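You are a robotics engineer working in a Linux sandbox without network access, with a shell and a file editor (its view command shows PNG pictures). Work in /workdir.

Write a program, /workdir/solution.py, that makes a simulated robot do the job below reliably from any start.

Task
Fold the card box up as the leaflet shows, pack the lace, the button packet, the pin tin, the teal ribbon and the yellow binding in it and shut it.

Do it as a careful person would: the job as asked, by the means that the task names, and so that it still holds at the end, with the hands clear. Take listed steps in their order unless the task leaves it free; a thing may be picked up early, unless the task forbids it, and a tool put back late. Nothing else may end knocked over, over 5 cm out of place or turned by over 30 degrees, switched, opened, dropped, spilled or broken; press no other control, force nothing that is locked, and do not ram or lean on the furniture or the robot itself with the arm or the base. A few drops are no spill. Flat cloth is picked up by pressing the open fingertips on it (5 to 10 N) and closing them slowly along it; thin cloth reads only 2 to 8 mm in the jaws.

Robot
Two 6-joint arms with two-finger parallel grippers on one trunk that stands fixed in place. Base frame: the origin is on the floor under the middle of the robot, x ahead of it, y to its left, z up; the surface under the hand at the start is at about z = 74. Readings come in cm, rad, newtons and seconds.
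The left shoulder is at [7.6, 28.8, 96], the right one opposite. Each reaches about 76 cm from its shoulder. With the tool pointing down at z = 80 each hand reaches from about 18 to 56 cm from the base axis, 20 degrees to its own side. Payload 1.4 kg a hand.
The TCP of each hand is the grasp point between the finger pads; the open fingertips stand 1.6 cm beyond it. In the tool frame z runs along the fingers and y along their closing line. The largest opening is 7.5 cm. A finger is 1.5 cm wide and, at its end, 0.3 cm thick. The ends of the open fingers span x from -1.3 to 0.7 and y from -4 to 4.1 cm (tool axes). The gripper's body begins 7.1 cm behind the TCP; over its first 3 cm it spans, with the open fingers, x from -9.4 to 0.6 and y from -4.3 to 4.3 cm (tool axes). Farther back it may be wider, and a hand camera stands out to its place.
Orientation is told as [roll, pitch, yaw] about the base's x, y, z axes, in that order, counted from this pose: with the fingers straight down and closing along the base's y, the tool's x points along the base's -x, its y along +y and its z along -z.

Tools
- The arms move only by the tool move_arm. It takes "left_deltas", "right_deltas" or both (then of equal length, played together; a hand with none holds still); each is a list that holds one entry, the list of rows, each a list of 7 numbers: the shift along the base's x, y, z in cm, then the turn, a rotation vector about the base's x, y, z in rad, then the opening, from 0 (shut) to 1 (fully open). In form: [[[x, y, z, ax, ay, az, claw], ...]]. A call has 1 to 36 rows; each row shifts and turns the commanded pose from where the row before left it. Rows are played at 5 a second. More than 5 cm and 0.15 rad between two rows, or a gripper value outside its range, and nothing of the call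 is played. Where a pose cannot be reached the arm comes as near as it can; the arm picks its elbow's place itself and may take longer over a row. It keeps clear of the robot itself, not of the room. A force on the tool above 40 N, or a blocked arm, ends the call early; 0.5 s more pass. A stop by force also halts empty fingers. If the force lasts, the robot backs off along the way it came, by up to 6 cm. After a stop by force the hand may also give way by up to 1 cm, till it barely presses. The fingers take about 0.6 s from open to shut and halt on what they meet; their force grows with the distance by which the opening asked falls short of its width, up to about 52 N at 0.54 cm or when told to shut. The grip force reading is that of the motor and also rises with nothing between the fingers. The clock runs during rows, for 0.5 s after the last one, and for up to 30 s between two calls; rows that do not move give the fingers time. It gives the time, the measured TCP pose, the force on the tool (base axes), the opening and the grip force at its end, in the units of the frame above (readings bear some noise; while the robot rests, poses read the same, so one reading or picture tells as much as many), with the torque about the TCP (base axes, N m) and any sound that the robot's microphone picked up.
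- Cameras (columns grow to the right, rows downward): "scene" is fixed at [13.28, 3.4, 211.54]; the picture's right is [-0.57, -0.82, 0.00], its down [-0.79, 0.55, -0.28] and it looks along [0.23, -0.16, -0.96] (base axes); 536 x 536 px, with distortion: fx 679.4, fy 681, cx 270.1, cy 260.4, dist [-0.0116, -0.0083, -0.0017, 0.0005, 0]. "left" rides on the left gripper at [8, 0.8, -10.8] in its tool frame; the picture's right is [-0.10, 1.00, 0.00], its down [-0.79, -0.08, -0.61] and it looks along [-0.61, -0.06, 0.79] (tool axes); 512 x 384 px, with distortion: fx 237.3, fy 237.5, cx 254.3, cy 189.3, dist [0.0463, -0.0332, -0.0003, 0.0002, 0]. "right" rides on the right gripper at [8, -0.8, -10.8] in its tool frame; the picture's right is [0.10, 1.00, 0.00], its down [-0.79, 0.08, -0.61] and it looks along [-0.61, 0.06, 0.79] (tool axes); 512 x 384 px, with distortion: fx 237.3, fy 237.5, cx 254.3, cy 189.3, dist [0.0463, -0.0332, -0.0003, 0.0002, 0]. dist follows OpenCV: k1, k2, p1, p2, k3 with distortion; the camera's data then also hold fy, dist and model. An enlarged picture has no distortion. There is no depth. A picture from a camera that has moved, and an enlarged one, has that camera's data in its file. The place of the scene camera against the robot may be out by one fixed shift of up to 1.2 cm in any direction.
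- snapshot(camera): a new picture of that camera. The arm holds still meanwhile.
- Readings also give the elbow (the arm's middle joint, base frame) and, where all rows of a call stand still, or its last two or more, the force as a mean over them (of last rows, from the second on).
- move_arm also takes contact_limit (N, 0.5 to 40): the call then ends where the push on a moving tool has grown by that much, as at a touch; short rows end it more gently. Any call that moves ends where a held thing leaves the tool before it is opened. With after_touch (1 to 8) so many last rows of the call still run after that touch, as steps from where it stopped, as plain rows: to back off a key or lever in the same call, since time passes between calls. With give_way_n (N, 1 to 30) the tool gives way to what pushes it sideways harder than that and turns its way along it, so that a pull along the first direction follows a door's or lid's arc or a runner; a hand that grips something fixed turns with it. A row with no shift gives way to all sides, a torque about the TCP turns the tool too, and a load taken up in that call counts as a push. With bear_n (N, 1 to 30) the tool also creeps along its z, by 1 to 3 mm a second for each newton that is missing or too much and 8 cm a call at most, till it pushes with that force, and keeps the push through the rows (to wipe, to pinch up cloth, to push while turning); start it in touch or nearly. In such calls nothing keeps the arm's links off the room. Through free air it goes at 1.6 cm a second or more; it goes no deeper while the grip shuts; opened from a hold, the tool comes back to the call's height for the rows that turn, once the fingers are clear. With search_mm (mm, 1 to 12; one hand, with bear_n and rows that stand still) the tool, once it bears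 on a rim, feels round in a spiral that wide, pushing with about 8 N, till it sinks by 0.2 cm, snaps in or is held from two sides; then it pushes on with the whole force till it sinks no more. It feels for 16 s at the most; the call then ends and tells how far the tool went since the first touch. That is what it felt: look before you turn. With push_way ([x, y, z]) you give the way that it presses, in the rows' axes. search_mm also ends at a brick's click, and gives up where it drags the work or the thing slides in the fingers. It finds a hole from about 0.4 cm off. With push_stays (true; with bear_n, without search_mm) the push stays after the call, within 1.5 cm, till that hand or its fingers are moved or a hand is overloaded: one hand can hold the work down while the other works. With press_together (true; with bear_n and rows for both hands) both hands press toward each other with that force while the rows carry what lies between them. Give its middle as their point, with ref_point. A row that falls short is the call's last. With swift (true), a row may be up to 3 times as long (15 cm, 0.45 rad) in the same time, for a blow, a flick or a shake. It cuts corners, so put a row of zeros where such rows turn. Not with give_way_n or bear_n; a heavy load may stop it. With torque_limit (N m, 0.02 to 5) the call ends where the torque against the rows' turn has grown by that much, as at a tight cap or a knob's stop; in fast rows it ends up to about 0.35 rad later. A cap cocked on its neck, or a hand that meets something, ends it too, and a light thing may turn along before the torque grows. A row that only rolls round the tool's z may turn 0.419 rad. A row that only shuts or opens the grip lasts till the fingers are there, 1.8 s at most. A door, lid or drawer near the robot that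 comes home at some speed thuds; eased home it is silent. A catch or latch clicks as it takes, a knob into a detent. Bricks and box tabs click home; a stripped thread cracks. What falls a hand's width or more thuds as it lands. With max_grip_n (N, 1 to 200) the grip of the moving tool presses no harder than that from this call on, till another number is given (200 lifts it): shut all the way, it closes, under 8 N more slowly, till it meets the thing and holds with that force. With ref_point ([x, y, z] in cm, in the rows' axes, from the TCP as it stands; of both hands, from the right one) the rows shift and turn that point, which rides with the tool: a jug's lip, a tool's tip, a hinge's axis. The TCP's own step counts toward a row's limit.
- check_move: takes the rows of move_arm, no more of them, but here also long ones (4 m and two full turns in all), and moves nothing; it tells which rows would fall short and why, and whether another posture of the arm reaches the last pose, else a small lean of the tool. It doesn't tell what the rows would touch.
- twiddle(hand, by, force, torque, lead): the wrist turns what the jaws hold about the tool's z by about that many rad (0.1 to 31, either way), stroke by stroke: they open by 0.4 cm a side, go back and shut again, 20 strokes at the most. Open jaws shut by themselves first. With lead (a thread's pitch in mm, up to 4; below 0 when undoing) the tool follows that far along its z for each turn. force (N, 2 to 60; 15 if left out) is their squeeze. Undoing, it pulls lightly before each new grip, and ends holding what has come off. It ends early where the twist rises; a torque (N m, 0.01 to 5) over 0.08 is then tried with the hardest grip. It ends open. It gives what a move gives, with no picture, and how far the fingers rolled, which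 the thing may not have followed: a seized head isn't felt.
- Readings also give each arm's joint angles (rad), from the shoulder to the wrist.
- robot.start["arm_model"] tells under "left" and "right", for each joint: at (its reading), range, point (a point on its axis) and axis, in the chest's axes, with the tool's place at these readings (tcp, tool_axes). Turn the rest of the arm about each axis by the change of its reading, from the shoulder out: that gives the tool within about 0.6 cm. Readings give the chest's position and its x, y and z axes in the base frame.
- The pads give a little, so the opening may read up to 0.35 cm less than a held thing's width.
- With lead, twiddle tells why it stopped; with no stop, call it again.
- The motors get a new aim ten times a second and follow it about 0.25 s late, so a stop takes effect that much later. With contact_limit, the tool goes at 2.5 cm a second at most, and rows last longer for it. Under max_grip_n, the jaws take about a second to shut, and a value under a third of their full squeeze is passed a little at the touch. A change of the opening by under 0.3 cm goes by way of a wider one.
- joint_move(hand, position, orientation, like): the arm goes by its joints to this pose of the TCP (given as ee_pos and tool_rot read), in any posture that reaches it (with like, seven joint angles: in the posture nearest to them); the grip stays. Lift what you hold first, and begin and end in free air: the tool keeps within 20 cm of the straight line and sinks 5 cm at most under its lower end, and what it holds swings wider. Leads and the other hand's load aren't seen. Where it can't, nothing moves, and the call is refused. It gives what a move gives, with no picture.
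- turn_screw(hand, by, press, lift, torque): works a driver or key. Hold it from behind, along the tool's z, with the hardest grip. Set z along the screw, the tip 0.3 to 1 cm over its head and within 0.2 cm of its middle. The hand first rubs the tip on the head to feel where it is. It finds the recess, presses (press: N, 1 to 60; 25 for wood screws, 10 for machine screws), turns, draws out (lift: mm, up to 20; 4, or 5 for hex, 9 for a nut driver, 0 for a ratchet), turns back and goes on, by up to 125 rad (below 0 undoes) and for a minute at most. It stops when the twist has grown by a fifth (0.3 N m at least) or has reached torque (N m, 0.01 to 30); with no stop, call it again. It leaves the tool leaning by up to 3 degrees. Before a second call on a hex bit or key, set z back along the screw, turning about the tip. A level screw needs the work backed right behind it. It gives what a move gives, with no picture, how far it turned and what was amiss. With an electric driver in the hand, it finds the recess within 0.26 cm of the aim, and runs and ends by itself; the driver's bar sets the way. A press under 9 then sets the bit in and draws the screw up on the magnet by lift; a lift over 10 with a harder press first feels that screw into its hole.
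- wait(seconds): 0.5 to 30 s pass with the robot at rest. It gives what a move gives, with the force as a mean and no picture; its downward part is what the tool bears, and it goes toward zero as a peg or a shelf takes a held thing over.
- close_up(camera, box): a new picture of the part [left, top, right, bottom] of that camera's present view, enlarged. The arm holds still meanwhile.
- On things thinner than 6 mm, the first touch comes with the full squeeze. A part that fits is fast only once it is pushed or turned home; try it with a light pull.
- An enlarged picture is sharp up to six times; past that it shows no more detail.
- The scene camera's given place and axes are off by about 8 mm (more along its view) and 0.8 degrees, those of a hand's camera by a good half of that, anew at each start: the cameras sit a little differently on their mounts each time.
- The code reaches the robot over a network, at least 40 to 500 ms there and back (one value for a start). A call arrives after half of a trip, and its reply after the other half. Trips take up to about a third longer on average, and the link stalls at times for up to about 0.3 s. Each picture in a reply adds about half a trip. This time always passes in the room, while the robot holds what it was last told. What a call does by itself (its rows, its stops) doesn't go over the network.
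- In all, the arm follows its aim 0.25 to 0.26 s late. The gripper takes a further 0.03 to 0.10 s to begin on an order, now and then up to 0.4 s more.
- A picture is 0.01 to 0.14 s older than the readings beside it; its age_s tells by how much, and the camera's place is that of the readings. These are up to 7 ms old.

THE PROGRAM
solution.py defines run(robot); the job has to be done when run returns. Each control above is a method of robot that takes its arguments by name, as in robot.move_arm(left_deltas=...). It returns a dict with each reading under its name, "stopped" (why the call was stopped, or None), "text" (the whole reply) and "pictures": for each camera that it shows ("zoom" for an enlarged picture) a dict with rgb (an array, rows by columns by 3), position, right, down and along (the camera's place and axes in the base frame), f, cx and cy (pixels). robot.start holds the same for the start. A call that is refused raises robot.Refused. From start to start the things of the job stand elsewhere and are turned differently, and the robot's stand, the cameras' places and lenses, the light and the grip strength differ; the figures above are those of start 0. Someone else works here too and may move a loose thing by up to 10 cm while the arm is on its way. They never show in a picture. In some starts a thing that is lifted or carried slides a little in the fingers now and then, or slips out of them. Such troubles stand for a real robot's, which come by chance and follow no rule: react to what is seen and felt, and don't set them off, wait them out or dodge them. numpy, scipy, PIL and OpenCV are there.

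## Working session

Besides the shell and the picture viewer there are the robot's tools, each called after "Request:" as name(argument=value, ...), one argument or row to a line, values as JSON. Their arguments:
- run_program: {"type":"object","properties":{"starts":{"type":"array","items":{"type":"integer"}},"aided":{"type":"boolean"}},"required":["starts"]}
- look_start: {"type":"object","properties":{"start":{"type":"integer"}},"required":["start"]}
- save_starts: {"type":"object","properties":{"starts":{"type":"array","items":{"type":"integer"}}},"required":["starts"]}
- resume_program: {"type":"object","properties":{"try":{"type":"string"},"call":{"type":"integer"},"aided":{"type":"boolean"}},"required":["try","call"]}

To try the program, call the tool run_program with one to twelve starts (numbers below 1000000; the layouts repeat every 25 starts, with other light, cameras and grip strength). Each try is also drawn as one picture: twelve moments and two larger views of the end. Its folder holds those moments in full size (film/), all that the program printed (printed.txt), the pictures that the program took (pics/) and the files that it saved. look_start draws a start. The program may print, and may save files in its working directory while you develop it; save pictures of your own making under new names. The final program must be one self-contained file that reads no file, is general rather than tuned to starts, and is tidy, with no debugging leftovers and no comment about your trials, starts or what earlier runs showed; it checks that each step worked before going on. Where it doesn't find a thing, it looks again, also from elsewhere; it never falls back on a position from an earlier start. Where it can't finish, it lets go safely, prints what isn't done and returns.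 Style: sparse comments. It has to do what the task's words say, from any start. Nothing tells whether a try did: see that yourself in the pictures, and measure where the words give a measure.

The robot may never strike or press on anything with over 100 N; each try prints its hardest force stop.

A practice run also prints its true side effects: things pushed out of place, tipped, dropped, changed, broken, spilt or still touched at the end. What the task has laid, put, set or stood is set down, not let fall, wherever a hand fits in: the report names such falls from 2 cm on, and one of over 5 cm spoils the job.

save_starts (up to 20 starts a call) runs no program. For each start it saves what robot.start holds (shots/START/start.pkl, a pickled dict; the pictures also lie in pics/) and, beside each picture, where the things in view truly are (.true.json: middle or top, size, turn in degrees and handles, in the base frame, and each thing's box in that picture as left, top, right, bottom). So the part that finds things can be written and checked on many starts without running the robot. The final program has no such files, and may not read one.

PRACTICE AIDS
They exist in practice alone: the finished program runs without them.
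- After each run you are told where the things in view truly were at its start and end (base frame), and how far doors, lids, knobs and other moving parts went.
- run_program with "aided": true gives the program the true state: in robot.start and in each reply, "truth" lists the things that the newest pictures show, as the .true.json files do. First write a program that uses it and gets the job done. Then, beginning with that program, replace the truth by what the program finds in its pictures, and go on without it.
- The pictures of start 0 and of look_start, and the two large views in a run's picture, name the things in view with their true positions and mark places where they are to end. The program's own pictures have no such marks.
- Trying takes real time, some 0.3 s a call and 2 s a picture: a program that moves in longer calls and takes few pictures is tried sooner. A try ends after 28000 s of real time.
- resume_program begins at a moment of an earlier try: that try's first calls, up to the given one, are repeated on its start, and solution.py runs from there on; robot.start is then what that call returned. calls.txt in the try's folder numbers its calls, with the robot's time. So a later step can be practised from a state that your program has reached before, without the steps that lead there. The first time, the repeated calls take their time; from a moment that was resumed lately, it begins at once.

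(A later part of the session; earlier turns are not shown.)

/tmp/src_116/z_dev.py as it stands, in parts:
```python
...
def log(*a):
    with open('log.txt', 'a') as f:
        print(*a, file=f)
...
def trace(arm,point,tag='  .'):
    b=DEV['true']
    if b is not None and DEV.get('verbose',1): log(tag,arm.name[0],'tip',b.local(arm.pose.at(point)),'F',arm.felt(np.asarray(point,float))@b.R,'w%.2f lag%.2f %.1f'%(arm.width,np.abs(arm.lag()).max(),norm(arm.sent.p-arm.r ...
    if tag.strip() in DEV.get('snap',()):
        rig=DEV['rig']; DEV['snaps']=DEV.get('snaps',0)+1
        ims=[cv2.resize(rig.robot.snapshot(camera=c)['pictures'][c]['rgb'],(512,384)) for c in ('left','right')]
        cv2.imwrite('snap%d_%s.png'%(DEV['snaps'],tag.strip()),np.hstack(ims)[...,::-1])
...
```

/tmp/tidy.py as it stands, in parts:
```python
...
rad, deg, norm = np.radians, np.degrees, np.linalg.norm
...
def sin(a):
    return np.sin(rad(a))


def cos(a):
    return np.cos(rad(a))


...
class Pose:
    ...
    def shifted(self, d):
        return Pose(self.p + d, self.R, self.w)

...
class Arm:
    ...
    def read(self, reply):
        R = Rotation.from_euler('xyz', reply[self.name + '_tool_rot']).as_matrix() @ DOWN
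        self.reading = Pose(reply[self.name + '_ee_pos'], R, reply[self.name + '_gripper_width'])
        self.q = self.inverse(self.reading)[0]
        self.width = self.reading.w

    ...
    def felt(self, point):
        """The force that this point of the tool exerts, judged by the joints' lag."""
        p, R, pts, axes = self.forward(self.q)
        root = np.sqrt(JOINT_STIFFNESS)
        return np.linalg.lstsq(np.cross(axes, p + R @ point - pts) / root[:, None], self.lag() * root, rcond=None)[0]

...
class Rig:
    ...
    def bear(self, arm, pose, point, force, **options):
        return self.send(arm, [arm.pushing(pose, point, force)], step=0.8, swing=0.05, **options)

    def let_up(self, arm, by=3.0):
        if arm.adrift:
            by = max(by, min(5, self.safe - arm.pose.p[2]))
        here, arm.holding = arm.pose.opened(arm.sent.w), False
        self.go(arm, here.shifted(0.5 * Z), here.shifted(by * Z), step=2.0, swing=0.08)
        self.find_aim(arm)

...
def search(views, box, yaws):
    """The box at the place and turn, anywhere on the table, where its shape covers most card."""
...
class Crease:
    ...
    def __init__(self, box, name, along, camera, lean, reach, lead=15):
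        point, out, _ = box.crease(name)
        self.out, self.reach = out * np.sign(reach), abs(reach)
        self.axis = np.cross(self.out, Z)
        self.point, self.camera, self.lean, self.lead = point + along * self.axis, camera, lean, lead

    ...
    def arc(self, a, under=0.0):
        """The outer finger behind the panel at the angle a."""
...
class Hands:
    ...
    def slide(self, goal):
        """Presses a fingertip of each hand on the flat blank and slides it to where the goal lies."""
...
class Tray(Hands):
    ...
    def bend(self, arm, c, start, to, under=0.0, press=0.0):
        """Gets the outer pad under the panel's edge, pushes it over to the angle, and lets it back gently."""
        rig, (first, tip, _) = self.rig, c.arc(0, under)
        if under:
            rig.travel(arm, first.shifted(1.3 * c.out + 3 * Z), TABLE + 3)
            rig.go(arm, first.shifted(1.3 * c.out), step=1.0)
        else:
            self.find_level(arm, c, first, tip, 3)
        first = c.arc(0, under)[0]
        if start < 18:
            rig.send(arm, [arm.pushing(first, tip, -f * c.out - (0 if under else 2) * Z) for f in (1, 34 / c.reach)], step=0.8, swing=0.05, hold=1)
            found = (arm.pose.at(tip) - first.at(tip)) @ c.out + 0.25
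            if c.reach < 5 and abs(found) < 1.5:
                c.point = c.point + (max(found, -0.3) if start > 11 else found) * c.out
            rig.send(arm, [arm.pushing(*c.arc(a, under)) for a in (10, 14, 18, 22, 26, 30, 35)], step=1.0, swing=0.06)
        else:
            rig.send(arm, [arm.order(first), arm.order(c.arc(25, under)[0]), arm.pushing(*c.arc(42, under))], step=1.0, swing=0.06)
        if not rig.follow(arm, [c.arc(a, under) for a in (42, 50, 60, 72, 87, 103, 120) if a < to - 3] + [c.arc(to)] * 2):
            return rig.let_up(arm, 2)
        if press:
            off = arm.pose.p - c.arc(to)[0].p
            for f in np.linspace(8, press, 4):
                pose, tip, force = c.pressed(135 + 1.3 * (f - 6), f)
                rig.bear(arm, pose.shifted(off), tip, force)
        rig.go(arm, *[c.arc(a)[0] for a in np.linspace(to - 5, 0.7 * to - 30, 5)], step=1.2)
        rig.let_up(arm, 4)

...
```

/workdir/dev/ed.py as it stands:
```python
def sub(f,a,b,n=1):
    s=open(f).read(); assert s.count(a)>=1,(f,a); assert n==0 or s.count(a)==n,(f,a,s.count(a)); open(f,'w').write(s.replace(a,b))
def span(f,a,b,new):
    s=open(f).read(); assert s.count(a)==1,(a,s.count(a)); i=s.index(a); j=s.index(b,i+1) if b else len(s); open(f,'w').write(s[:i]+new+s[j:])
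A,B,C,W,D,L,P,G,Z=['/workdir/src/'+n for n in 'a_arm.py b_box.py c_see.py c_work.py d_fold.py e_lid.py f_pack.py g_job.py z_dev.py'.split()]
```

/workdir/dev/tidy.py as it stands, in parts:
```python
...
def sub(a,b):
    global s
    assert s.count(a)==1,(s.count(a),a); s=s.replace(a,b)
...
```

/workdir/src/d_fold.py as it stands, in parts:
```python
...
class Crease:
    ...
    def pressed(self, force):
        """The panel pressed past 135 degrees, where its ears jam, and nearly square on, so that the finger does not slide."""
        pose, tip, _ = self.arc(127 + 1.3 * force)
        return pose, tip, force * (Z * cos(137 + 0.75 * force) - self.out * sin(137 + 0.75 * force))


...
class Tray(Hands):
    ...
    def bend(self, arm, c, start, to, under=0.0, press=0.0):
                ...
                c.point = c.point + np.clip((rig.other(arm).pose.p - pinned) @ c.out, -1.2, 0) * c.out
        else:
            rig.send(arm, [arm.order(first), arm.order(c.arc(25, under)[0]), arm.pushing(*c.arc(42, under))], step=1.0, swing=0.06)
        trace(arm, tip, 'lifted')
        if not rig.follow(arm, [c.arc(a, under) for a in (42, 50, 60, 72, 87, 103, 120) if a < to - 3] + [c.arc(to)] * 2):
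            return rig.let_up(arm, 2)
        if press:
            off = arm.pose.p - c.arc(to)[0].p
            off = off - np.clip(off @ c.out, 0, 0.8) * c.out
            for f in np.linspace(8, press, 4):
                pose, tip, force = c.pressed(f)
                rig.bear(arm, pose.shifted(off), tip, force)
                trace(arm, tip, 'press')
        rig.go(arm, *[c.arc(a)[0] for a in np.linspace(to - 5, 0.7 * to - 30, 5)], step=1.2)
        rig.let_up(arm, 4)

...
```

Request:
run_program(
  starts=[23,109,31,6,106,48],
  aided=true,
)

```text
start 23: the program ran to its end; ended at 708 s after 408 calls; force stops 0; side effects: none; picture: runs/118_start23/film.png
truly, at the start (base frame, cm): card box middle [44.6, -18.8, 74.1], turned -16.0 degrees; lace middle [54.6, 22.9, 74.9], turned 94.0 degrees; card box inside top [44.6, -18.6, 74.3], turned -16.0 degrees; button packet middle [31.0, 7.5, 74.9], turned -7.0 degrees; pin tin middle [29.3, -43.6, 74.9], turned 85.0 degrees; teal ribbon middle [43.4, -42.1, 74.9], turned -106.0 degrees; yellow binding middle [38.5, -51.0, 74.9], turned 145.0 degrees; card box inner wall middle [40.1, -34.2, 74.1], turned to 0.0 degrees (shut 90.0, open 0.0); card box wall top middle [40.9, -31.6, 74.1], turned to -0.0 degrees (shut 90.0, open 0.0); card box left back ear middle [36.4, -5.5, 74.1], turned to 0.0 degrees (shut 90.0, open 0.0); card box front wall middle [41.7, -29.0, 74.1], turned to -0.0 degrees (shut 90.0, open 0.0); card box left front ear middle [30.5, -25.9, 74.1], turned to -0.0 degrees (shut 90.0, open 0.0); card box left lid wing middle [40.3, 4.3, 74.1], turned to 0.0 degrees (shut 90.0, open 0.0); card box left side middle [33.5, -15.6, 74.1], turned to 0.0 degrees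 (shut 90.0, open 0.0); card box right front ear middle [52.7, -32.3, 74.1], turned to -0.0 degrees (shut 90.0, open 0.0); card box back wall middle [47.5, -8.6, 74.1], turned to -0.0 degrees (shut 90.0, open 0.0)
truly, at the end (base frame, cm): card box middle [41.0, -8.1, 74.1], turned 2.0 degrees; lace middle [55.0, 36.0, 74.9], turned -173.0 degrees; card box inside top [41.0, -7.9, 74.3], turned 2.0 degrees; button packet middle [37.0, 36.0, 74.9], turned 101.0 degrees; pin tin middle [29.3, -43.6, 74.9], turned 85.0 degrees; teal ribbon middle [43.4, -42.1, 74.9], turned -106.0 degrees; yellow binding middle [38.5, -51.0, 74.9], turned 145.0 degrees; card box left front ear middle [30.7, -19.0, 76.4], turned to -26.5 degrees (shut 90.0, open 0.0); card box inner wall middle [41.6, -24.1, 74.2], turned to -0.0 degrees (shut 90.0, open 0.0); card box wall top middle [41.5, -21.4, 74.2], turned to -0.0 degrees (shut 90.0, open 0.0); card box front wall middle [41.4, -18.7, 74.2], turned to 0.2 degrees (shut 90.0, open 0.0); card box right front ear middle [51.6, -18.3, 76.5], turned to -17.9 degrees (shut 90.0, open 0.0); card box left side middle [31.6, -8.5, 76.6], turned to 84.6 degrees (shut 90.0, open 0.0); card box left lid wing middle [29.6, 12.4, 74.2], turned to 1.3 degrees (shut 90.0, open 0.0); card box lid middle [40.1, 12.5, 74.2], turned to -0.1 degrees (shut 90.0, open 0.0); card box left back ear middle [30.0, 1.7, 76.4], turned to -26.5 degrees (shut 90.0, open 0.0)
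truly, parts that move: card box inner wall turns from 90 (shut) to 0 (open) degrees: 0 at the start, 0 to 0 on the way, -0 at the end; card box wall top turns from 90 (shut) to 0 (open) degrees: -0 at the start, -0 to -0 on the way, -0 at the end; card box left back ear turns from 90 (shut) to 0 (open) degrees: 0 at the start, -43 to 0.7 on the way, -26.5 at the end; card box front wall turns from 90 (shut) to 0 (open) degrees: -0 at the start, -0 to 0.5 on the way, 0.2 at the end; card box left front ear turns from 90 (shut) to 0 (open) degrees: -0 at the start, -43.1 to -0 on the way, -26.5 at the end; card box left lid wing turns from 90 (shut) to 0 (open) degrees: 0 at the start, 0 to 1.4 on the way, 1.3 at the end; card box left side turns from 90 (shut) to 0 (open) degrees: 0 at the start, 0 to 151.2 on the way, 84.6 at the end; card box right front ear turns from 90 (shut) to 0 (open) degrees: -0 at the start, -35.9 to -0 on the way, -17.9 at the end
Not done: fold up the box, pack the lace, pack the button packet, pack the pin tin, pack the teal ribbon, pack the yellow binding, shut the lid (dev halt)

start 109: the program ran to its end; ended at 838 s after 413 calls; force stops 0; side effects: none; picture: runs/118_start109/film.png
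truly, at the start (base frame, cm): card box middle [45.8, -10.4, 74.1], turned -22.0 degrees; lace middle [43.8, 27.6, 74.9], turned 79.0 degrees; card box inside top [45.8, -10.3, 74.3], turned -22.0 degrees; button packet middle [56.3, 34.0, 74.9], turned -146.0 degrees; pin tin middle [53.2, -45.4, 74.9], turned 106.0 degrees; teal ribbon middle [40.0, -42.0, 74.9], turned -115.0 degrees; yellow binding middle [70.1, -27.9, 74.9], turned -177.0 degrees; card box left front ear middle [31.0, -15.9, 74.1], turned to -0.0 degrees (shut 90.0, open 0.0); card box inner wall middle [39.7, -25.2, 74.1], turned to 0.0 degrees (shut 90.0, open 0.0); card box wall top middle [40.7, -22.7, 74.1], turned to -0.0 degrees (shut 90.0, open 0.0); card box front wall middle [41.7, -20.2, 74.1], turned to -0.0 degrees (shut 90.0, open 0.0); card box left side middle [35.1, -6.0, 74.1], turned to 0.0 degrees (shut 90.0, open 0.0); card box right front ear middle [52.4, -24.8, 74.1], turned to -0.0 degrees (shut 90.0, open 0.0); card box right side middle [56.5, -14.8, 74.1], turned to 0.0 degrees (shut 90.0, open 0.0); card box left back ear middle [39.1, 3.7, 74.1], turned to 0.0 degrees (shut 90.0, open 0.0); card box back wall middle [49.8, -0.7, 74.1], turned to -0.0 degrees (shut 90.0, open 0.0)
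truly, at the end (base frame, cm): card box middle [41.4, -9.8, 74.1], turned -5.0 degrees; lace middle [44.7, 34.4, 74.9], turned 7.0 degrees; card box inside top [41.4, -9.6, 74.3], turned -5.0 degrees; button packet middle [56.3, 34.0, 74.9], turned -146.0 degrees; pin tin middle [53.2, -45.4, 74.9], turned 106.0 degrees; teal ribbon middle [40.0, -42.0, 74.9], turned -115.0 degrees; yellow binding middle [70.1, -27.9, 74.9], turned -177.0 degrees; card box lid flap middle [43.8, 20.4, 74.2], turned to 0.2 degrees (shut 90.0, open 0.0); card box left lid wing middle [32.6, 12.0, 74.2], turned to 0.2 degrees (shut 90.0, open 0.0); card box left front ear middle [30.2, -19.5, 76.4], turned to -19.3 degrees (shut 90.0, open 0.0); card box lid middle [43.1, 10.8, 74.2], turned to -0.2 degrees (shut 90.0, open 0.0); card box left back ear middle [32.0, 1.4, 76.4], turned to -19.3 degrees (shut 90.0, open 0.0); card box left side middle [32.0, -9.0, 76.6], turned to 84.5 degrees (shut 90.0, open 0.0); card box right lid wing middle [53.6, 10.3, 74.2], turned to 1.3 degrees (shut 90.0, open 0.0); card box back wall middle [42.2, 0.8, 74.2], turned to 0.1 degrees (shut 90.0, open 0.0); card box inner wall middle [40.1, -25.7, 74.2], turned to -0.0 degrees (shut 90.0, open 0.0)
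truly, parts that move: card box left front ear turns from 90 (shut) to 0 (open) degrees: -0 at the start, -34.4 to -0 on the way, -19.3 at the end; card box inner wall turns from 90 (shut) to 0 (open) degrees: 0 at the start, 0 to 0 on the way, -0 at the end; card box wall top turns from 90 (shut) to 0 (open) degrees: -0 at the start, -0 to -0 on the way, -0 at the end; card box front wall turns from 90 (shut) to 0 (open) degrees: -0 at the start, -0 to 0.3 on the way, 0.1 at the end; card box left side turns from 90 (shut) to 0 (open) degrees: 0 at the start, -0.2 to 149.2 on the way, 84.5 at the end; card box right front ear turns from 90 (shut) to 0 (open) degrees: -0 at the start, -33.2 to -0 on the way, -19.3 at the end; card box right side turns from 90 (shut) to 0 (open) degrees: 0 at the start, 0 to 148.5 on the way, 85.6 at the end; card box left back ear turns from 90 (shut) to 0 (open) degrees: 0 at the start, -34.3 to 0.1 on the way, -19.3 at the end
Not done: fold up the box, pack the lace, pack the button packet, pack the pin tin, pack the teal ribbon, pack the yellow binding, shut the lid (dev halt)

start 31: the program ran to its end; ended at 432 s after 207 calls; force stops 0; side effects: none; picture: runs/118_start31/film.png
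truly, at the start (base frame, cm): card box middle [49.2, -11.8, 74.1], turned 12.0 degrees; lace middle [51.3, 34.4, 74.9], turned -86.0 degrees; card box inside top [49.1, -11.7, 74.3], turned 12.0 degrees; button packet middle [71.0, 32.6, 74.9], turned -90.0 degrees; pin tin middle [39.0, -35.6, 74.9], turned 112.0 degrees; teal ribbon middle [61.4, -42.0, 74.9], turned 150.0 degrees; yellow binding middle [65.0, -32.3, 74.9], turned -24.0 degrees; card box left front ear middle [40.1, -24.7, 74.1], turned to -0.0 degrees (shut 90.0, open 0.0); card box left side middle [37.9, -14.2, 74.1], turned to 0.0 degrees (shut 90.0, open 0.0); card box front wall middle [51.4, -22.2, 74.1], turned to -0.0 degrees (shut 90.0, open 0.0); card box wall top middle [51.9, -24.9, 74.1], turned to -0.0 degrees (shut 90.0, open 0.0); card box inner wall middle [52.5, -27.5, 74.1], turned to 0.0 degrees (shut 90.0, open 0.0); card box left back ear middle [35.7, -3.9, 74.1], turned to 0.0 degrees (shut 90.0, open 0.0); card box back wall middle [47.0, -1.5, 74.1], turned to -0.0 degrees (shut 90.0, open 0.0); card box right front ear middle [62.7, -19.9, 74.1], turned to -0.0 degrees (shut 90.0, open 0.0); card box right side middle [60.5, -9.4, 74.1], turned to 0.0 degrees (shut 90.0, open 0.0)
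truly, at the end (base frame, cm): card box middle [39.1, -8.4, 74.2], turned -1.0 degrees; lace middle [51.3, 34.4, 74.9], turned -86.0 degrees; card box inside top [39.1, -8.2, 74.3], turned -1.0 degrees; button packet middle [71.0, 32.6, 74.9], turned -90.0 degrees; pin tin middle [39.0, -35.6, 74.9], turned 112.0 degrees; teal ribbon middle [61.4, -42.0, 74.9], turned 150.0 degrees; yellow binding middle [65.0, -32.3, 74.9], turned -24.0 degrees; card box inner wall middle [38.8, -24.4, 74.2], turned to -0.0 degrees (shut 90.0, open 0.0); card box wall top middle [38.9, -21.7, 74.2], turned to -0.0 degrees (shut 90.0, open 0.0); card box front wall middle [38.9, -19.0, 74.2], turned to 0.2 degrees (shut 90.0, open 0.0); card box right front ear middle [48.8, -19.2, 76.5], turned to -10.6 degrees (shut 90.0, open 0.0); card box left front ear middle [28.7, -18.9, 76.5], turned to -16.1 degrees (shut 90.0, open 0.0); card box lid flap middle [39.5, 21.8, 74.2], turned to 0.2 degrees (shut 90.0, open 0.0); card box lid middle [39.3, 12.2, 74.1], turned to 0.1 degrees (shut 90.0, open 0.0); card box left lid wing middle [28.8, 12.7, 74.2], turned to 0.1 degrees (shut 90.0, open 0.0); card box right lid wing middle [49.9, 12.4, 74.2], turned to 1.3 degrees (shut 90.0, open 0.0)
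truly, parts that move: card box left front ear turns from 90 (shut) to 0 (open) degrees: -0 at the start, -32.9 to -0 on the way, -16.1 at the end; card box left side turns from 90 (shut) to 0 (open) degrees: 0 at the start, -0.5 to 148.4 on the way, 84 at the end; card box front wall turns from 90 (shut) to 0 (open) degrees: -0 at the start, -0 to 0.4 on the way, 0.2 at the end; card box wall top turns from 90 (shut) to 0 (open) degrees: -0 at the start, -0 to -0 on the way, -0 at the end; card box inner wall turns from 90 (shut) to 0 (open) degrees: 0 at the start, 0 to 0 on the way, -0 at the end; card box left back ear turns from 90 (shut) to 0 (open) degrees: 0 at the start, -32.9 to 0 on the way, -16.1 at the end; card box back wall turns from 90 (shut) to 0 (open) degrees: -0 at the start, -0.2 to 9.1 on the way, -0.1 at the end; card box right front ear turns from 90 (shut) to 0 (open) degrees: -0 at the start, -26.5 to -0 on the way, -10.6 at the end
Not done: fold up the box, pack the lace, pack the button packet, pack the pin tin, pack the teal ribbon, pack the yellow binding, shut the lid (dev halt)

start 6: the program ran to its end; ended at 529 s after 233 calls; force stops 0; side effects: none; picture: runs/118_start6/film.png
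truly, at the start (base frame, cm): card box middle [49.2, -11.8, 74.1], turned 12.0 degrees; lace middle [51.3, 34.4, 74.9], turned -86.0 degrees; card box inside top [49.1, -11.7, 74.3], turned 12.0 degrees; button packet middle [71.0, 32.6, 74.9], turned -90.0 degrees; pin tin middle [39.0, -35.6, 74.9], turned 112.0 degrees; teal ribbon middle [61.4, -42.0, 74.9], turned 150.0 degrees; yellow binding middle [65.0, -32.3, 74.9], turned -24.0 degrees; card box left side middle [37.9, -14.2, 74.1], turned to 0.0 degrees (shut 90.0, open 0.0); card box left back ear middle [35.7, -3.9, 74.1], turned to 0.0 degrees (shut 90.0, open 0.0); card box left front ear middle [40.1, -24.7, 74.1], turned to -0.0 degrees (shut 90.0, open 0.0); card box left lid wing middle [34.5, 6.5, 74.1], turned to 0.0 degrees (shut 90.0, open 0.0); card box back wall middle [47.0, -1.5, 74.1], turned to -0.0 degrees (shut 90.0, open 0.0); card box front wall middle [51.4, -22.2, 74.1], turned to -0.0 degrees (shut 90.0, open 0.0); card box wall top middle [51.9, -24.9, 74.1], turned to -0.0 degrees (shut 90.0, open 0.0); card box inner wall middle [52.5, -27.5, 74.1], turned to 0.0 degrees (shut 90.0, open 0.0); card box lid flap middle [42.9, 17.7, 74.1], turned to 0.0 degrees (shut 90.0, open 0.0)
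truly, at the end (base frame, cm): card box middle [40.3, -7.9, 74.1], turned -5.0 degrees; lace middle [51.3, 34.4, 74.9], turned -86.0 degrees; card box inside top [40.3, -7.7, 74.3], turned -5.0 degrees; button packet middle [71.0, 32.6, 74.9], turned -90.0 degrees; pin tin middle [39.0, -35.6, 74.9], turned 112.0 degrees; teal ribbon middle [61.4, -42.0, 74.9], turned 150.0 degrees; yellow binding middle [65.0, -32.3, 74.9], turned -24.0 degrees; card box left front ear middle [28.6, -17.1, 76.5], turned to -32.6 degrees (shut 90.0, open 0.0); card box inner wall middle [38.8, -23.8, 74.2], turned to -0.0 degrees (shut 90.0, open 0.0); card box wall top middle [39.1, -21.1, 74.2], turned to -0.0 degrees (shut 90.0, open 0.0); card box front wall middle [39.3, -18.4, 74.2], turned to 0.2 degrees (shut 90.0, open 0.0); card box right front ear middle [49.0, -19.4, 76.5], turned to -4.3 degrees (shut 90.0, open 0.0); card box left side middle [31.1, -7.0, 76.6], turned to 88.1 degrees (shut 90.0, open 0.0); card box left back ear middle [30.6, 3.2, 76.5], turned to -32.6 degrees (shut 90.0, open 0.0); card box right side middle [49.7, -8.7, 76.5], turned to 82.1 degrees (shut 90.0, open 0.0); card box left lid wing middle [31.7, 14.0, 74.2], turned to 0.2 degrees (shut 90.0, open 0.0)
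truly, parts that move: card box left side turns from 90 (shut) to 0 (open) degrees: 0 at the start, -0.2 to 152.1 on the way, 88.1 at the end; card box left back ear turns from 90 (shut) to 0 (open) degrees: 0 at the start, -46 to 0 on the way, -32.6 at the end; card box left front ear turns from 90 (shut) to 0 (open) degrees: -0 at the start, -46.1 to -0 on the way, -32.6 at the end; card box left lid wing turns from 90 (shut) to 0 (open) degrees: 0 at the start, 0 to 0.3 on the way, 0.2 at the end; card box back wall turns from 90 (shut) to 0 (open) degrees: -0 at the start, -0.5 to 9.3 on the way, 0 at the end; card box front wall turns from 90 (shut) to 0 (open) degrees: -0 at the start, -0 to 0.4 on the way, 0.2 at the end; card box wall top turns from 90 (shut) to 0 (open) degrees: -0 at the start, -0 to -0 on the way, -0 at the end; card box inner wall turns from 90 (shut) to 0 (open) degrees: 0 at the start, 0 to 0 on the way, -0 at the end
Not done: fold up the box, pack the lace, pack the button packet, pack the pin tin, pack the teal ribbon, pack the yellow binding, shut the lid (dev halt)

start 106: the program ran to its end; ended at 434 s after 244 calls; force stops 0; side effects: none; picture: runs/118_start106/film.png
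truly, at the start (base frame, cm): card box middle [49.2, -11.8, 74.1], turned 12.0 degrees; lace middle [51.3, 34.4, 74.9], turned -86.0 degrees; card box inside top [49.1, -11.7, 74.3], turned 12.0 degrees; button packet middle [71.0, 32.6, 74.9], turned -90.0 degrees; pin tin middle [39.0, -35.6, 74.9], turned 112.0 degrees; teal ribbon middle [61.4, -42.0, 74.9], turned 150.0 degrees; yellow binding middle [65.0, -32.3, 74.9], turned -24.0 degrees; card box left front ear middle [40.1, -24.7, 74.1], turned to -0.0 degrees (shut 90.0, open 0.0); card box left side middle [37.9, -14.2, 74.1], turned to 0.0 degrees (shut 90.0, open 0.0); card box front wall middle [51.4, -22.2, 74.1], turned to -0.0 degrees (shut 90.0, open 0.0); card box left back ear middle [35.7, -3.9, 74.1], turned to 0.0 degrees (shut 90.0, open 0.0); card box wall top middle [51.9, -24.9, 74.1], turned to -0.0 degrees (shut 90.0, open 0.0); card box inner wall middle [52.5, -27.5, 74.1], turned to 0.0 degrees (shut 90.0, open 0.0); card box back wall middle [47.0, -1.5, 74.1], turned to -0.0 degrees (shut 90.0, open 0.0); card box lid flap middle [42.9, 17.7, 74.1], turned to 0.0 degrees (shut 90.0, open 0.0); card box left lid wing middle [34.5, 6.5, 74.1], turned to 0.0 degrees (shut 90.0, open 0.0)
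truly, at the end (base frame, cm): card box middle [40.3, -8.0, 74.1], turned -5.0 degrees; lace middle [51.3, 34.4, 74.9], turned -86.0 degrees; card box inside top [40.3, -7.8, 74.3], turned -5.0 degrees; button packet middle [71.0, 32.6, 74.9], turned -90.0 degrees; pin tin middle [39.0, -35.6, 74.9], turned 112.0 degrees; teal ribbon middle [61.4, -42.0, 74.9], turned 150.0 degrees; yellow binding middle [65.0, -32.3, 74.9], turned -24.0 degrees; card box inner wall middle [38.8, -23.9, 74.2], turned to -0.0 degrees (shut 90.0, open 0.0); card box wall top middle [39.1, -21.2, 74.2], turned to -0.0 degrees (shut 90.0, open 0.0); card box right front ear middle [49.0, -19.6, 76.5], turned to -3.5 degrees (shut 90.0, open 0.0); card box front wall middle [39.3, -18.5, 74.2], turned to 0.2 degrees (shut 90.0, open 0.0); card box left front ear middle [28.9, -17.4, 76.4], turned to -23.2 degrees (shut 90.0, open 0.0); card box lid flap middle [43.2, 22.1, 74.2], turned to 0.2 degrees (shut 90.0, open 0.0); card box lid middle [42.3, 12.6, 74.2], turned to -0.1 degrees (shut 90.0, open 0.0); card box left lid wing middle [31.8, 13.9, 74.2], turned to 0.2 degrees (shut 90.0, open 0.0); card box right side middle [49.8, -8.9, 76.5], turned to 80.6 degrees (shut 90.0, open 0.0)
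truly, parts that move: card box left front ear turns from 90 (shut) to 0 (open) degrees: -0 at the start, -39.7 to -0 on the way, -23.2 at the end; card box left side turns from 90 (shut) to 0 (open) degrees: 0 at the start, -0.7 to 150.4 on the way, 85.2 at the end; card box front wall turns from 90 (shut) to 0 (open) degrees: -0 at the start, -0 to 0.3 on the way, 0.2 at the end; card box left back ear turns from 90 (shut) to 0 (open) degrees: 0 at the start, -39.6 to 0 on the way, -23.2 at the end; card box wall top turns from 90 (shut) to 0 (open) degrees: -0 at the start, -0 to -0 on the way, -0 at the end; card box inner wall turns from 90 (shut) to 0 (open) degrees: 0 at the start, 0 to 0 on the way, -0 at the end; card box back wall turns from 90 (shut) to 0 (open) degrees: -0 at the start, -0.3 to 9.2 on the way, 0.1 at the end; card box lid flap turns from 90 (shut) to 0 (open) degrees: 0 at the start, 0 to 0.2 on the way, 0.2 at the end
Not done: fold up the box, pack the lace, pack the button packet, pack the pin tin, pack the teal ribbon, pack the yellow binding, shut the lid (dev halt)

start 48: the program ran to its end; ended at 642 s after 305 calls; force stops 0; side effects: none; picture: runs/118_start48/film.png
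truly, at the start (base frame, cm): card box middle [44.6, -18.8, 74.1], turned -16.0 degrees; lace middle [54.6, 22.9, 74.9], turned 94.0 degrees; card box inside top [44.6, -18.6, 74.3], turned -16.0 degrees; button packet middle [31.0, 7.5, 74.9], turned -7.0 degrees; pin tin middle [29.4, -43.6, 74.9], turned 85.0 degrees; teal ribbon middle [43.4, -42.1, 74.9], turned -106.0 degrees; yellow binding middle [38.6, -51.0, 74.9], turned 145.0 degrees; card box left back ear middle [36.4, -5.5, 74.1], turned to 0.0 degrees (shut 90.0, open 0.0); card box left lid wing middle [40.3, 4.3, 74.1], turned to 0.0 degrees (shut 90.0, open 0.0); card box left side middle [33.5, -15.6, 74.1], turned to 0.0 degrees (shut 90.0, open 0.0); card box back wall middle [47.5, -8.6, 74.1], turned to -0.0 degrees (shut 90.0, open 0.0); card box lid middle [50.3, 1.0, 74.1], turned to 0.0 degrees (shut 90.0, open 0.0); card box left front ear middle [30.5, -25.9, 74.1], turned to -0.0 degrees (shut 90.0, open 0.0); card box lid flap middle [53.0, 10.3, 74.1], turned to 0.0 degrees (shut 90.0, open 0.0); card box front wall middle [41.7, -28.9, 74.1], turned to -0.0 degrees (shut 90.0, open 0.0); card box inner wall middle [40.2, -34.2, 74.1], turned to 0.0 degrees (shut 90.0, open 0.0)
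truly, at the end (base frame, cm): card box middle [40.4, -7.9, 74.1], turned 0.0 degrees; lace middle [54.6, 36.1, 74.9], turned -173.0 degrees; card box inside top [40.4, -7.8, 74.3], turned 0.0 degrees; button packet middle [36.6, 36.0, 74.9], turned 101.0 degrees; pin tin middle [29.4, -43.6, 74.9], turned 85.0 degrees; teal ribbon middle [43.4, -42.1, 74.9], turned -106.0 degrees; yellow binding middle [38.6, -51.0, 74.9], turned 145.0 degrees; card box left front ear middle [30.1, -18.5, 76.5], turned to -22.1 degrees (shut 90.0, open 0.0); card box left lid wing middle [29.8, 13.0, 74.2], turned to 1.4 degrees (shut 90.0, open 0.0); card box left side middle [31.1, -8.0, 76.6], turned to 86.7 degrees (shut 90.0, open 0.0); card box left back ear middle [30.1, 2.3, 76.5], turned to -23.2 degrees (shut 90.0, open 0.0); card box lid middle [40.4, 12.7, 74.2], turned to -0.0 degrees (shut 90.0, open 0.0); card box lid flap middle [40.4, 22.3, 74.2], turned to 0.2 degrees (shut 90.0, open 0.0); card box back wall middle [40.4, 2.6, 74.2], turned to 0.0 degrees (shut 90.0, open 0.0); card box right lid wing middle [50.9, 13.0, 74.2], turned to 1.3 degrees (shut 90.0, open 0.0); card box right back ear middle [50.3, 2.5, 76.5], turned to -11.6 degrees (shut 90.0, open 0.0)
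truly, parts that move: card box left back ear turns from 90 (shut) to 0 (open) degrees: 0 at the start, -23.2 to 0.8 on the way, -23.2 at the end; card box left lid wing turns from 90 (shut) to 0 (open) degrees: 0 at the start, 0 to 1.4 on the way, 1.4 at the end; card box left side turns from 90 (shut) to 0 (open) degrees: 0 at the start, 0 to 151.5 on the way, 86.7 at the end; card box back wall turns from 90 (shut) to 0 (open) degrees: -0 at the start, -0 to 9.4 on the way, 0 at the end; card box lid turns from 90 (shut) to 0 (open) degrees: 0 at the start, -0.1 to 0 on the way, -0 at the end; card box left front ear turns from 90 (shut) to 0 (open) degrees: -0 at the start, -43.3 to -0 on the way, -22.1 at the end; card box lid flap turns from 90 (shut) to 0 (open) degrees: 0 at the start, 0 to 0.3 on the way, 0.2 at the end; card box front wall turns from 90 (shut) to 0 (open) degrees: -0 at the start, -0 to 0.8 on the way, 0.3 at the end
Not done: fold up the box, pack the lace, pack the button packet, pack the pin tin, pack the teal ribbon, pack the yellow binding, shut the lid (dev halt)
```

```bash
cd /workdir; cp /tmp/solution_116.py solution.py; for r in 23 109 31 6 106 48; do echo == $r; grep -E "^press|== wall|^pair.*4\.8|NOTE|pin moved" runs/118_start$r/log.txt | sed 's/  */ /g; s/w[0-9.]* lag//; s/ hold.*//; /^press/s/ [nf]F.*//' | cut -c1-100; done
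```

```text
== 23
== wall far wall | call 240 t386 cpu35 (40.2 -7.9 0) fW3? fw1
pair right [5, -1, -20, 4.8, 14]
 pin moved -0.03
press r tip [ 5.65 -4.95 2.35] F [-4.69 0. -6.14] 0.14 6.5 (40.4 -8.2 1) fW137
press r tip [ 5.26 -5.03 1.95] F [-6.45 -0.04 -9.37] 0.20 9.3 (40.4 -8.2 1) fW141
press r tip [ 5. -5.06 1.75] F [ -6.49 0.25 -11.94] 0.20 10.1 (40.4 -8.2 1) fW143
press r tip [ 4.92 -5.09 1.61] F [ -6.14 0.57 -13.82] 0.19 10.3 (40.4 -8.2 1) fW146
== wall far wall | call 292 t487 cpu42 (40.3 -8.2 1) nW1? fW72? fF-10 fB-10? fw1?
pair right [5, -1, -20, 4.8, 14]
press r tip [ 5.25 -5.31 2.34] F [-4.43 0.05 -5.47] 0.12 5.9 (40.4 -8.2 1) fW141
press r tip [ 4.78 -5.41 1.88] F [-6.8 -0.02 -9.97] 0.19 9.4 (40.4 -8.2 1) fW146
press r tip [ 4.63 -5.47 1.71] F [ -6.25 0.42 -12.71] 0.18 9.8 (40.4 -8.2 1) fW147
press r tip [ 4.57 -5.44 1.58] F [ -5.5 0.76 -15.74] 0.18 10.1 (40.4 -8.2 1) fW149
== wall far wall | call 324 t546 cpu47 (40.4 -8.2 1) nW1? fW87? fF-18 fB-18? fw1?
pair right [-5, 1, -20, 4.8, 14]
 pin moved -0.33
press r tip [-3.52 -6.18 1.95] F [ 0.1 0.81 -1.22] 0.01 0.3 (41.0 -8.1 2) nW57
press r tip [-1.96 -6.81 1.41] F [ 0.19 0.9 -1.65] 0.01 0.4 (41.0 -8.1 2) nW57
press r tip [-1.15 -7.5 0.64] F [ 0.22 0.52 -1.16] 0.01 0.2 (41.0 -8.1 2) nW57
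press r tip [-0.95 -7.9 0.19] F [ 1.35 0.41 -3.68] 0.03 0.6 (41.0 -8.1 2) nW57
== wall near wall | call 376 t651 cpu61 (41.0 -8.1 2) nW51? fW87? fF-18 fB-18? nw1 fw1?
pair left [0, 1, 30, 4.8, 14]
press l tip [-7.54 0.03 2.28] F [ 4.68 0.5 -4.86] 0.10 3.2 (40.9 -8.1 2) nW135
press l tip [-7.32 0.13 1.98] F [ 7.21 0.21 -9.96] 0.17 5.1 (40.9 -8.1 2) nW139
press l tip [-7.23 0.17 1.68] F [ 9.06 -0.19 -15.67] 0.21 6.9 (41.0 -8.1 2) nW145
press l tip [-7.09 0.26 1.3 ] F [ 10.22 -0.49 -21.49] 0.23 9.1 (41.0 -8.1 2) nW151
== wall near wall | call 408 t707 cpu73 (41.0 -8.1 2) nW85 fW87? nF-26 fF-18 nB-26 fB-18? nw1 fw1?
== 109
pair right [5, -1, -10, 4.8, 14]
 pin moved -0.05
press r tip [ 6.34 -2.68 2.44] F [-5.09 0.18 -6.04] 0.13 6.3 (39.5 -10.2 -1) fW138
press r tip [ 5.84 -2.82 2.07] F [-7.02 0.37 -9.43] 0.18 8.7 (39.5 -10.2 -1) fW143
press r tip [ 5.66 -2.9 1.83] F [ -7.77 0.52 -12.05] 0.19 9.8 (39.5 -10.2 -1) fW146
press r tip [ 5.54 -2.88 1.72] F [ -7.6 0.72 -14.1 ] 0.18 10.0 (39.5 -10.2 -1) fW148
== wall far wall | call 361 t725 cpu101 (39.6 -10.2 -1) nW1 fW86? fF-19? fB-19 fw1
pair left [0, 1, 30, 4.8, 14]
 pin moved -0.19
NOTE ['stopped in row 2 (left hand): the arm was blocked (hand on something outside); the commanded 
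== wall near wall | call 383 t776 cpu113 (41.3 -9.7 -5) nW17 fW86? fF-19? fB-19? fw1
pair left [5, 1, 30, 4.8, 14]
press l tip [-7.23 6.52 2.56] F [ 5.13 -0.6 -5.9 ] 0.08 2.9 (41.4 -9.8 -5) nW136
press l tip [-7.07 6.63 2.32] F [ 7.35 -1. -9.56] 0.13 4.1 (41.4 -9.8 -5) nW139
press l tip [-6.9 6.67 2.05] F [ 9.12 -1.31 -13.4 ] 0.16 5.0 (41.4 -9.8 -5) nW144
press l tip [-6.77 6.71 1.66] F [ 10.38 -1.43 -16.98] 0.19 5.9 (41.4 -9.8 -5) nW149
== wall near wall | call 413 t837 cpu126 (41.4 -9.8 -5) nW84 fW86? nF-19 fF-19? nB-19 fB-19? fw1
== 31
pair right [5, -1, -20, 4.8, 14]
 pin moved -0.15
press r tip [ 6.27 -4.36 2.38] F [-4.76 -0.03 -6.07] 0.14 6.3 (40.1 -8.9 1) fW138
press r tip [ 5.86 -4.39 2.08] F [-6.53 -0.07 -9.71] 0.19 9.0 (40.1 -8.9 1) fW141
press r tip [ 5.61 -4.44 1.87] F [ -6.86 0.13 -12.38] 0.20 10.0 (40.1 -8.9 1) fW144
press r tip [ 5.5 -4.47 1.72] F [ -6.42 0.43 -14.26] 0.19 10.1 (40.1 -8.9 1) fW146
== wall far wall | call 161 t334 cpu23 (40.1 -8.9 1) nW1? fW85? fF-11 fB-11? fw1
pair right [-5, 1, -20, 4.8, 14]
 pin moved -0.72
press r tip [-6.38 -4.22 2.71] F [ 4.38 -0.7 -5.1 ] 0.10 3.2 (41.3 -8.8 5) nW135
press r tip [-6.13 -4.29 2.51] F [ 6.3 -0.63 -9.12] 0.15 4.5 (41.3 -8.8 5) nW139
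press r tip [-5.91 -4.31 2.24] F [ 7.75 -0.82 -12.99] 0.19 5.4 (41.3 -8.8 5) nW143
press r tip [-5.7 -4.36 1.96] F [ 8.86 -0.85 -17.12] 0.20 6.0 (41.3 -8.8 5) nW148
== wall near wall | call 192 t406 cpu35 (41.3 -8.8 5) nW84 fW84? nF-16 fF-11 nB-16? fB-11? fw1
== 6
pair right [5, -1, -20, 4.8, 14]
 pin moved -0.11
press r tip [ 6.18 -4.35 2.32] F [-4.75 -0.02 -6.06] 0.14 6.4 (40.3 -8.2 1) fW138
press r tip [ 5.65 -4.42 1.95] F [-6.43 0.03 -9.57] 0.20 8.9 (40.3 -8.2 1) fW142
NOTE ['stopped in row 2 (right hand): the arm was blocked (hand on something outside); the commanded
press r tip [ 8.4 -3.84 2.72] F [0. 0. 0.] 0.00 0.0 (39.2 -8.1 -1) fW106
press r tip [ 8.51 -4.93 -0.3 ] F [ -4.69 0.24 -10.8 ] 0.08 6.1 (34.7 -7.4 -11) fW82
== wall far wall | call 187 t425 cpu29 (35.5 -7.6 -8) fW66 fF-4 fB-4? fw1
pair left [0, 1, 30, 4.8, 14]
 pin moved -0.21
press l tip [-6.26 -0.75 2.74] F [ 4.81 0.2 -6.14] 0.09 3.1 (40.3 -7.9 -5) nW136
press l tip [-6.04 -0.69 2.5 ] F [ 6.81 0.22 -9.83] 0.13 4.5 (40.3 -7.9 -5) nW140
press l tip [-5.84 -0.63 2.17] F [ 8.25 0.38 -13.41] 0.17 5.8 (40.3 -7.9 -5) nW145
press l tip [-5.62 -0.57 1.75] F [ 9.41 0.47 -17.04] 0.19 7.0 (40.3 -7.9 -5) nW152
== wall near wall | call 233 t526 cpu43 (40.3 -7.9 -5) nW88 fW82 nF-33 fF-4 nB-33 fB-4? fw1?
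== 106
pair right [5, -1, -20, 4.8, 14]
 pin moved -0.04
press r tip [ 6.41 -4.15 2.37] F [-4.81 -0.03 -6.17] 0.15 6.4 (40.5 -8.5 3) fW138
press r tip [ 5.87 -4.19 1.98] F [-6.48 -0.05 -9.63] 0.20 9.0 (40.5 -8.5 3) fW142
NOTE ['stopped in row 2 (right hand): the arm was blocked (hand on something outside); the commanded
press r tip [ 8.62 -3.62 2.79] F [0. 0. 0.] 0.00 0.0 (39.6 -8.4 1) fW105
press r tip [ 8.68 -4.65 -0.26] F [ -4.18 -0.01 -11.28] 0.07 5.8 (34.4 -7.6 -10) fW81
== wall far wall | call 199 t354 cpu28 (35.7 -7.9 -6) nW1? fW64 fF-4 fB-4? fw1
pair left [0, 1, 30, 4.8, 14]
 pin moved -0.19
press l tip [-6.13 -0.38 2.81] F [ 4.77 0.3 -5.88] 0.09 3.1 (40.3 -8.0 -5) nW136
press l tip [-5.89 -0.29 2.59] F [ 6.77 0.22 -9.67] 0.13 4.5 (40.3 -8.0 -5) nW140
press l tip [-5.72 -0.26 2.27] F [ 8.31 0.33 -13.33] 0.17 5.7 (40.3 -8.0 -5) nW144
press l tip [-5.53 -0.22 1.9 ] F [ 9.42 0.48 -17. ] 0.20 7.0 (40.3 -8.0 -5) nW150
== wall near wall | call 244 t433 cpu42 (40.3 -8.0 -5) nW85? fW81 nF-23 fF-4 nB-23? fB-4? fw1?
== 48
pair right [5, -1, -20, 4.8, 14]
 pin moved -0.05
press r tip [ 5.37 -4.97 2.41] F [-4.59 -0.27 -6.06] 0.15 6.4 (40.2 -7.8 0) fW138
press r tip [ 5.06 -5.05 2.06] F [-6.42 -0.33 -9.37] 0.21 9.2 (40.2 -7.8 0) fW142
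press r tip [ 4.73 -5.09 1.78] F [ -6.42 -0.13 -11.79] 0.22 10.0 (40.2 -7.8 0) fW145
press r tip [ 4.62 -5.11 1.6 ] F [ -6.05 0.11 -13.57] 0.21 10.2 (40.2 -7.8 0) fW147
== wall far wall | call 253 t514 cpu38 (40.2 -7.8 0) nW1 fW75? fF-12? fB-12 fw1
pair right [-5, 1, -20, 4.8, 14]
 pin moved -0.11
press r tip [-6.45 -4.84 2.87] F [ 4.65 0.03 -5.66] 0.09 3.1 (40.4 -7.9 0) nW138
press r tip [-6.25 -4.88 2.63] F [ 6.72 0.18 -9.39] 0.14 4.4 (40.4 -7.9 0) nW142
press r tip [-5.99 -4.93 2.31] F [ 8.23 0.16 -12.98] 0.17 5.2 (40.4 -7.9 0) nW146
press r tip [-5.78 -4.94 1.95] F [ 9.49 -0.03 -16.57] 0.20 5.8 (40.4 -7.9 0) nW152
== wall near wall | call 305 t640 cpu53 (40.4 -7.9 0) nW87 fW85? nF-22 fF-12? nB-23 fB-12 nw1 fw1
```

```bash
cd /workdir; python3 - <<'E'
import glob,re,numpy as np
out=[]
for f in glob.glob('runs/11[578]_start*/log.txt'):
    L=open(f).read().split('\n')
    for a,b in zip(L,L[1:]):
        if a.startswith('  .') and b.startswith('press'):
            F=np.array(re.search(r'F \[(.*?)\]',a).group(1).split(),float); out.append((round(float(np.linalg.norm(F)),1),re.search(r'[nf]W\d+',a).group(0)))
print(sorted(out))
import sys; sys.path.insert(0,'dev')
from ed import *
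sub(D,'''        """The panel pressed past 135 degrees, where its ears jam, and nearly square on, so that the finger does not slide."""
        pose, tip, _ = self.arc(127 + 1.3 * force)
        return pose, tip, force * (Z * cos(137 + 0.75 * force) - self.out * sin(137 + 0.75 * force))
''','''        """The wall pressed past 135 degrees, where its ears jam: square on, lest the finger slide, but more steeply at arm's length."""
        pose, tip, _ = self.arc(127.2 + 1.3 * force)
        way = 137.2 + force * (0.75 if self.near else 1.3)
        return pose, tip, force * (Z * cos(way) - self.out * sin(way))
''',1)
sub(D,"        self.axis = np.cross(self.out, Z)\n","        self.axis, self.near = np.cross(self.out, Z), self.out[0] < 0\n",1)
sub(D,'''            off = off - np.clip(off @ c.out, 0, 0.8) * c.out
''','''            off = off - np.clip(off @ c.out, 0, 0.8 * c.near) * c.out
''',1)
sub(D,'''                rig.bear(arm, pose.shifted(off), tip, force)
                trace(arm, tip, 'press')
''','''                if not rig.bear(arm, pose.shifted(off), tip, force):
                    break
                trace(arm, tip, 'press')
''',1)
sub(D,'''        if press:
            off =''','''        if press and norm(arm.felt(c.arc(to)[1])) < 2.2:  # the finger has slipped over the edge
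            return rig.let_up(arm, 3)
        if press:
            off =''',1)
E
python3 dev/tidy.py solution.py; python3 dev/unused.py solution.py; python3 -c "import solution"; diff /tmp/solution_116.py solution.py; sed -n '/    def send/,/    def go/p;/    def let_up/,/^$/p' solution.py
```

```text
[(0.3, 'nW57'), (1.5, 'nW59'), (2.6, 'fW121'), (2.6, 'nW61'), (2.9, 'fW124'), (3.4, 'nW133'), (3.6, 'fW134'), (3.7, 'fW135'), (3.7, 'fW135'), (3.7, 'nW134'), (3.8, 'fW135'), (3.9, 'nW120'), (3.9, 'nW134'), (4.0, 'fW134'), (4.0, 'fW135'), (4.0, 'nW134'), (4.1, 'fW135'), (4.2, 'fW134'), (4.2, 'fW134'), (4.2, 'fW135'), (4.3, 'fW135'), (4.5, 'fW134'), (4.5, 'fW135'), (4.7, 'fW134'), (4.8, 'fW134'), (4.9, 'fW135'), (4.9, 'nW119'), (5.0, 'nW103'), (5.0, 'nW114'), (5.0, 'nW134'), (5.1, 'nW111'), (5.1, 'nW114'), (5.1, 'nW134'), (5.3, 'nW135'), (5.5, 'nW133'), (6.0, 'nW131'), (6.1, 'nW134'), (6.5, 'nW134')]
unused def run
undefined set()
598c598
<         """The view less the bright floor, which shows short of this x at the table's level."""
---
>         """The view less what it shows too coarsely, and less the bright floor, which shows short of this x at the table's level."""
600,601c600,602
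<         shown = self.pose.p[0] + rays[..., 0] * (TABLE + 1 - self.pose.p[2]) / np.minimum(rays[..., 2], -1e-3) > x
<         return self.changed(white=self.white * shown)
---
>         rays *= (TABLE + 1 - self.pose.p[2]) / np.minimum(rays[..., 2:], -1e-3)
>         fine = self.f[0] * (self.pose.p[2] - TABLE) > 2 * (rays ** 2).sum(2)  # two pixels to the cm
>         return self.changed(free=self.free * fine, white=self.white * fine * (self.pose.p[0] + rays[..., 0] > x))
1056c1057
<         self.axis = np.cross(self.out, Z)
---
>         self.axis, self.near = np.cross(self.out, Z), self.out[0] < 0
1095,1097c1096,1100
<     def pressed(self, a, force):
<         pose, tip, _ = self.arc(a)
<         return pose, tip, force * (Z * cos(a + 10) - self.out * sin(a + 10))
---
>     def pressed(self, force):
>         """The wall pressed past 135 degrees, where its ears jam: square on, lest the finger slide, but more steeply at arm's length."""
>         pose, tip, _ = self.arc(127.2 + 1.3 * force)
>         way = 137.2 + force * (0.75 if self.near else 1.3)
>         return pose, tip, force * (Z * cos(way) - self.out * sin(way))
1297a1301
>             pinned = rig.other(arm).pose.p
1298a1303,1304
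>             if press:  # the card may slide, and takes the pinning hand along
>                 c.point = c.point + np.clip((rig.other(arm).pose.p - pinned) @ c.out, -1.2, 0) * c.out
1302a1309,1310
>         if press and norm(arm.felt(c.arc(to)[1])) < 2.2:  # the finger has slipped over the edge
>             return rig.let_up(arm, 3)
1304a1313
>             off = off - np.clip(off @ c.out, 0, 0.8 * c.near) * c.out
1306,1307c1315,1317
<                 pose, tip, force = c.pressed(135 + 1.3 * (f - 6), f)
<                 rig.bear(arm, pose.shifted(off), tip, force)
---
>                 pose, tip, force = c.pressed(f)
>                 if not rig.bear(arm, pose.shifted(off), tip, force):
>                     break
1330c1340
<             (c.arc(0)[0].shifted(1.3 * c.out), Z, 0 * Z), *(c.arc(a) for a in (10, 50, 90, to)), c.pressed(155, press)])
---
>             (c.arc(0)[0].shifted(1.3 * c.out), Z, 0 * Z), *(c.arc(a) for a in (10, 50, 90, to)), c.pressed(press)])
2016c2026
<         if tries[key] > (7 if subject in SLOTS else 4) and subject != 'box':
---
>         if tries[key] > (7 + len(place.empty[subject]) if subject in SLOTS else 4) and subject != 'box':
    def send(self, arm, orders, **options):
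        return self.play({arm: orders}, **options)

    def go(self, arm, *poses, **options):
    def let_up(self, arm, by=3.0):
        if arm.adrift:
            by = max(by, min(5, self.safe - arm.pose.p[2]))
        here, arm.holding = arm.pose.opened(arm.sent.w), False
        self.go(arm, here.shifted(0.5 * Z), here.shifted(by * Z), step=2.0, swing=0.08)
        self.find_aim(arm)
```

```bash
cd /workdir; python3 - <<'E'
import sys; sys.path.insert(0,'dev')
from ed import *
sub(D,'''                if not rig.bear(arm, pose.shifted(off), tip, force):
                    break
''','''                if not rig.bear(arm, pose.shifted(off), tip, force):
                    return rig.let_up(arm, 3)
''',1)
sub(D,"c.arc(to)[1])) < 2.2:","c.arc(to)[1])) < 1.8:",1)
E
python3 dev/tidy.py solution.py; python3 dev/unused.py solution.py; python3 -c "import solution"; cp solution.py /tmp/solution_119.py; sed -n '/    def bend/,/    def loosen_far/p' solution.py
```

```text
unused def run
undefined set()
    def bend(self, arm, c, start, to, under=0.0, press=0.0):
        """Gets the outer pad under the panel's edge, pushes it over to the angle, and lets it back gently."""
        rig, (first, tip, _) = self.rig, c.arc(0, under)
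        if under:
            rig.travel(arm, first.shifted(1.3 * c.out + 3 * Z), TABLE + 3)
            rig.go(arm, first.shifted(1.3 * c.out), step=1.0)
        else:
            self.find_level(arm, c, first, tip, 3)
        first = c.arc(0, under)[0]
        if start < 18:
            rig.send(arm, [arm.pushing(first, tip, -f * c.out - (0 if under else 2) * Z) for f in (1, 34 / c.reach)], step=0.8, swing=0.05, hold=1)
            found = (arm.pose.at(tip) - first.at(tip)) @ c.out + 0.25
            if c.reach < 5 and abs(found) < 1.5:
                c.point = c.point + (max(found, -0.3) if start > 11 else found) * c.out
            pinned = rig.other(arm).pose.p
            rig.send(arm, [arm.pushing(*c.arc(a, under)) for a in (10, 14, 18, 22, 26, 30, 35)], step=1.0, swing=0.06)
            if press:  # the card may slide, and takes the pinning hand along
                c.point = c.point + np.clip((rig.other(arm).pose.p - pinned) @ c.out, -1.2, 0) * c.out
        else:
            rig.send(arm, [arm.order(first), arm.order(c.arc(25, under)[0]), arm.pushing(*c.arc(42, under))], step=1.0, swing=0.06)
        if not rig.follow(arm, [c.arc(a, under) for a in (42, 50, 60, 72, 87, 103, 120) if a < to - 3] + [c.arc(to)] * 2):
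            return rig.let_up(arm, 2)
        if press and norm(arm.felt(c.arc(to)[1])) < 1.8:  # the finger has slipped over the edge
            return rig.let_up(arm, 3)
        if press:
            off = arm.pose.p - c.arc(to)[0].p
            off = off - np.clip(off @ c.out, 0, 0.8 * c.near) * c.out
            for f in np.linspace(8, press, 4):
                pose, tip, force = c.pressed(f)
                if not rig.bear(arm, pose.shifted(off), tip, force):
                    return rig.let_up(arm, 3)
        rig.go(arm, *[c.arc(a)[0] for a in np.linspace(to - 5, 0.7 * to - 30, 5)], step=1.2)
        rig.let_up(arm, 4)

    def loosen_far_wall(self, under):
```

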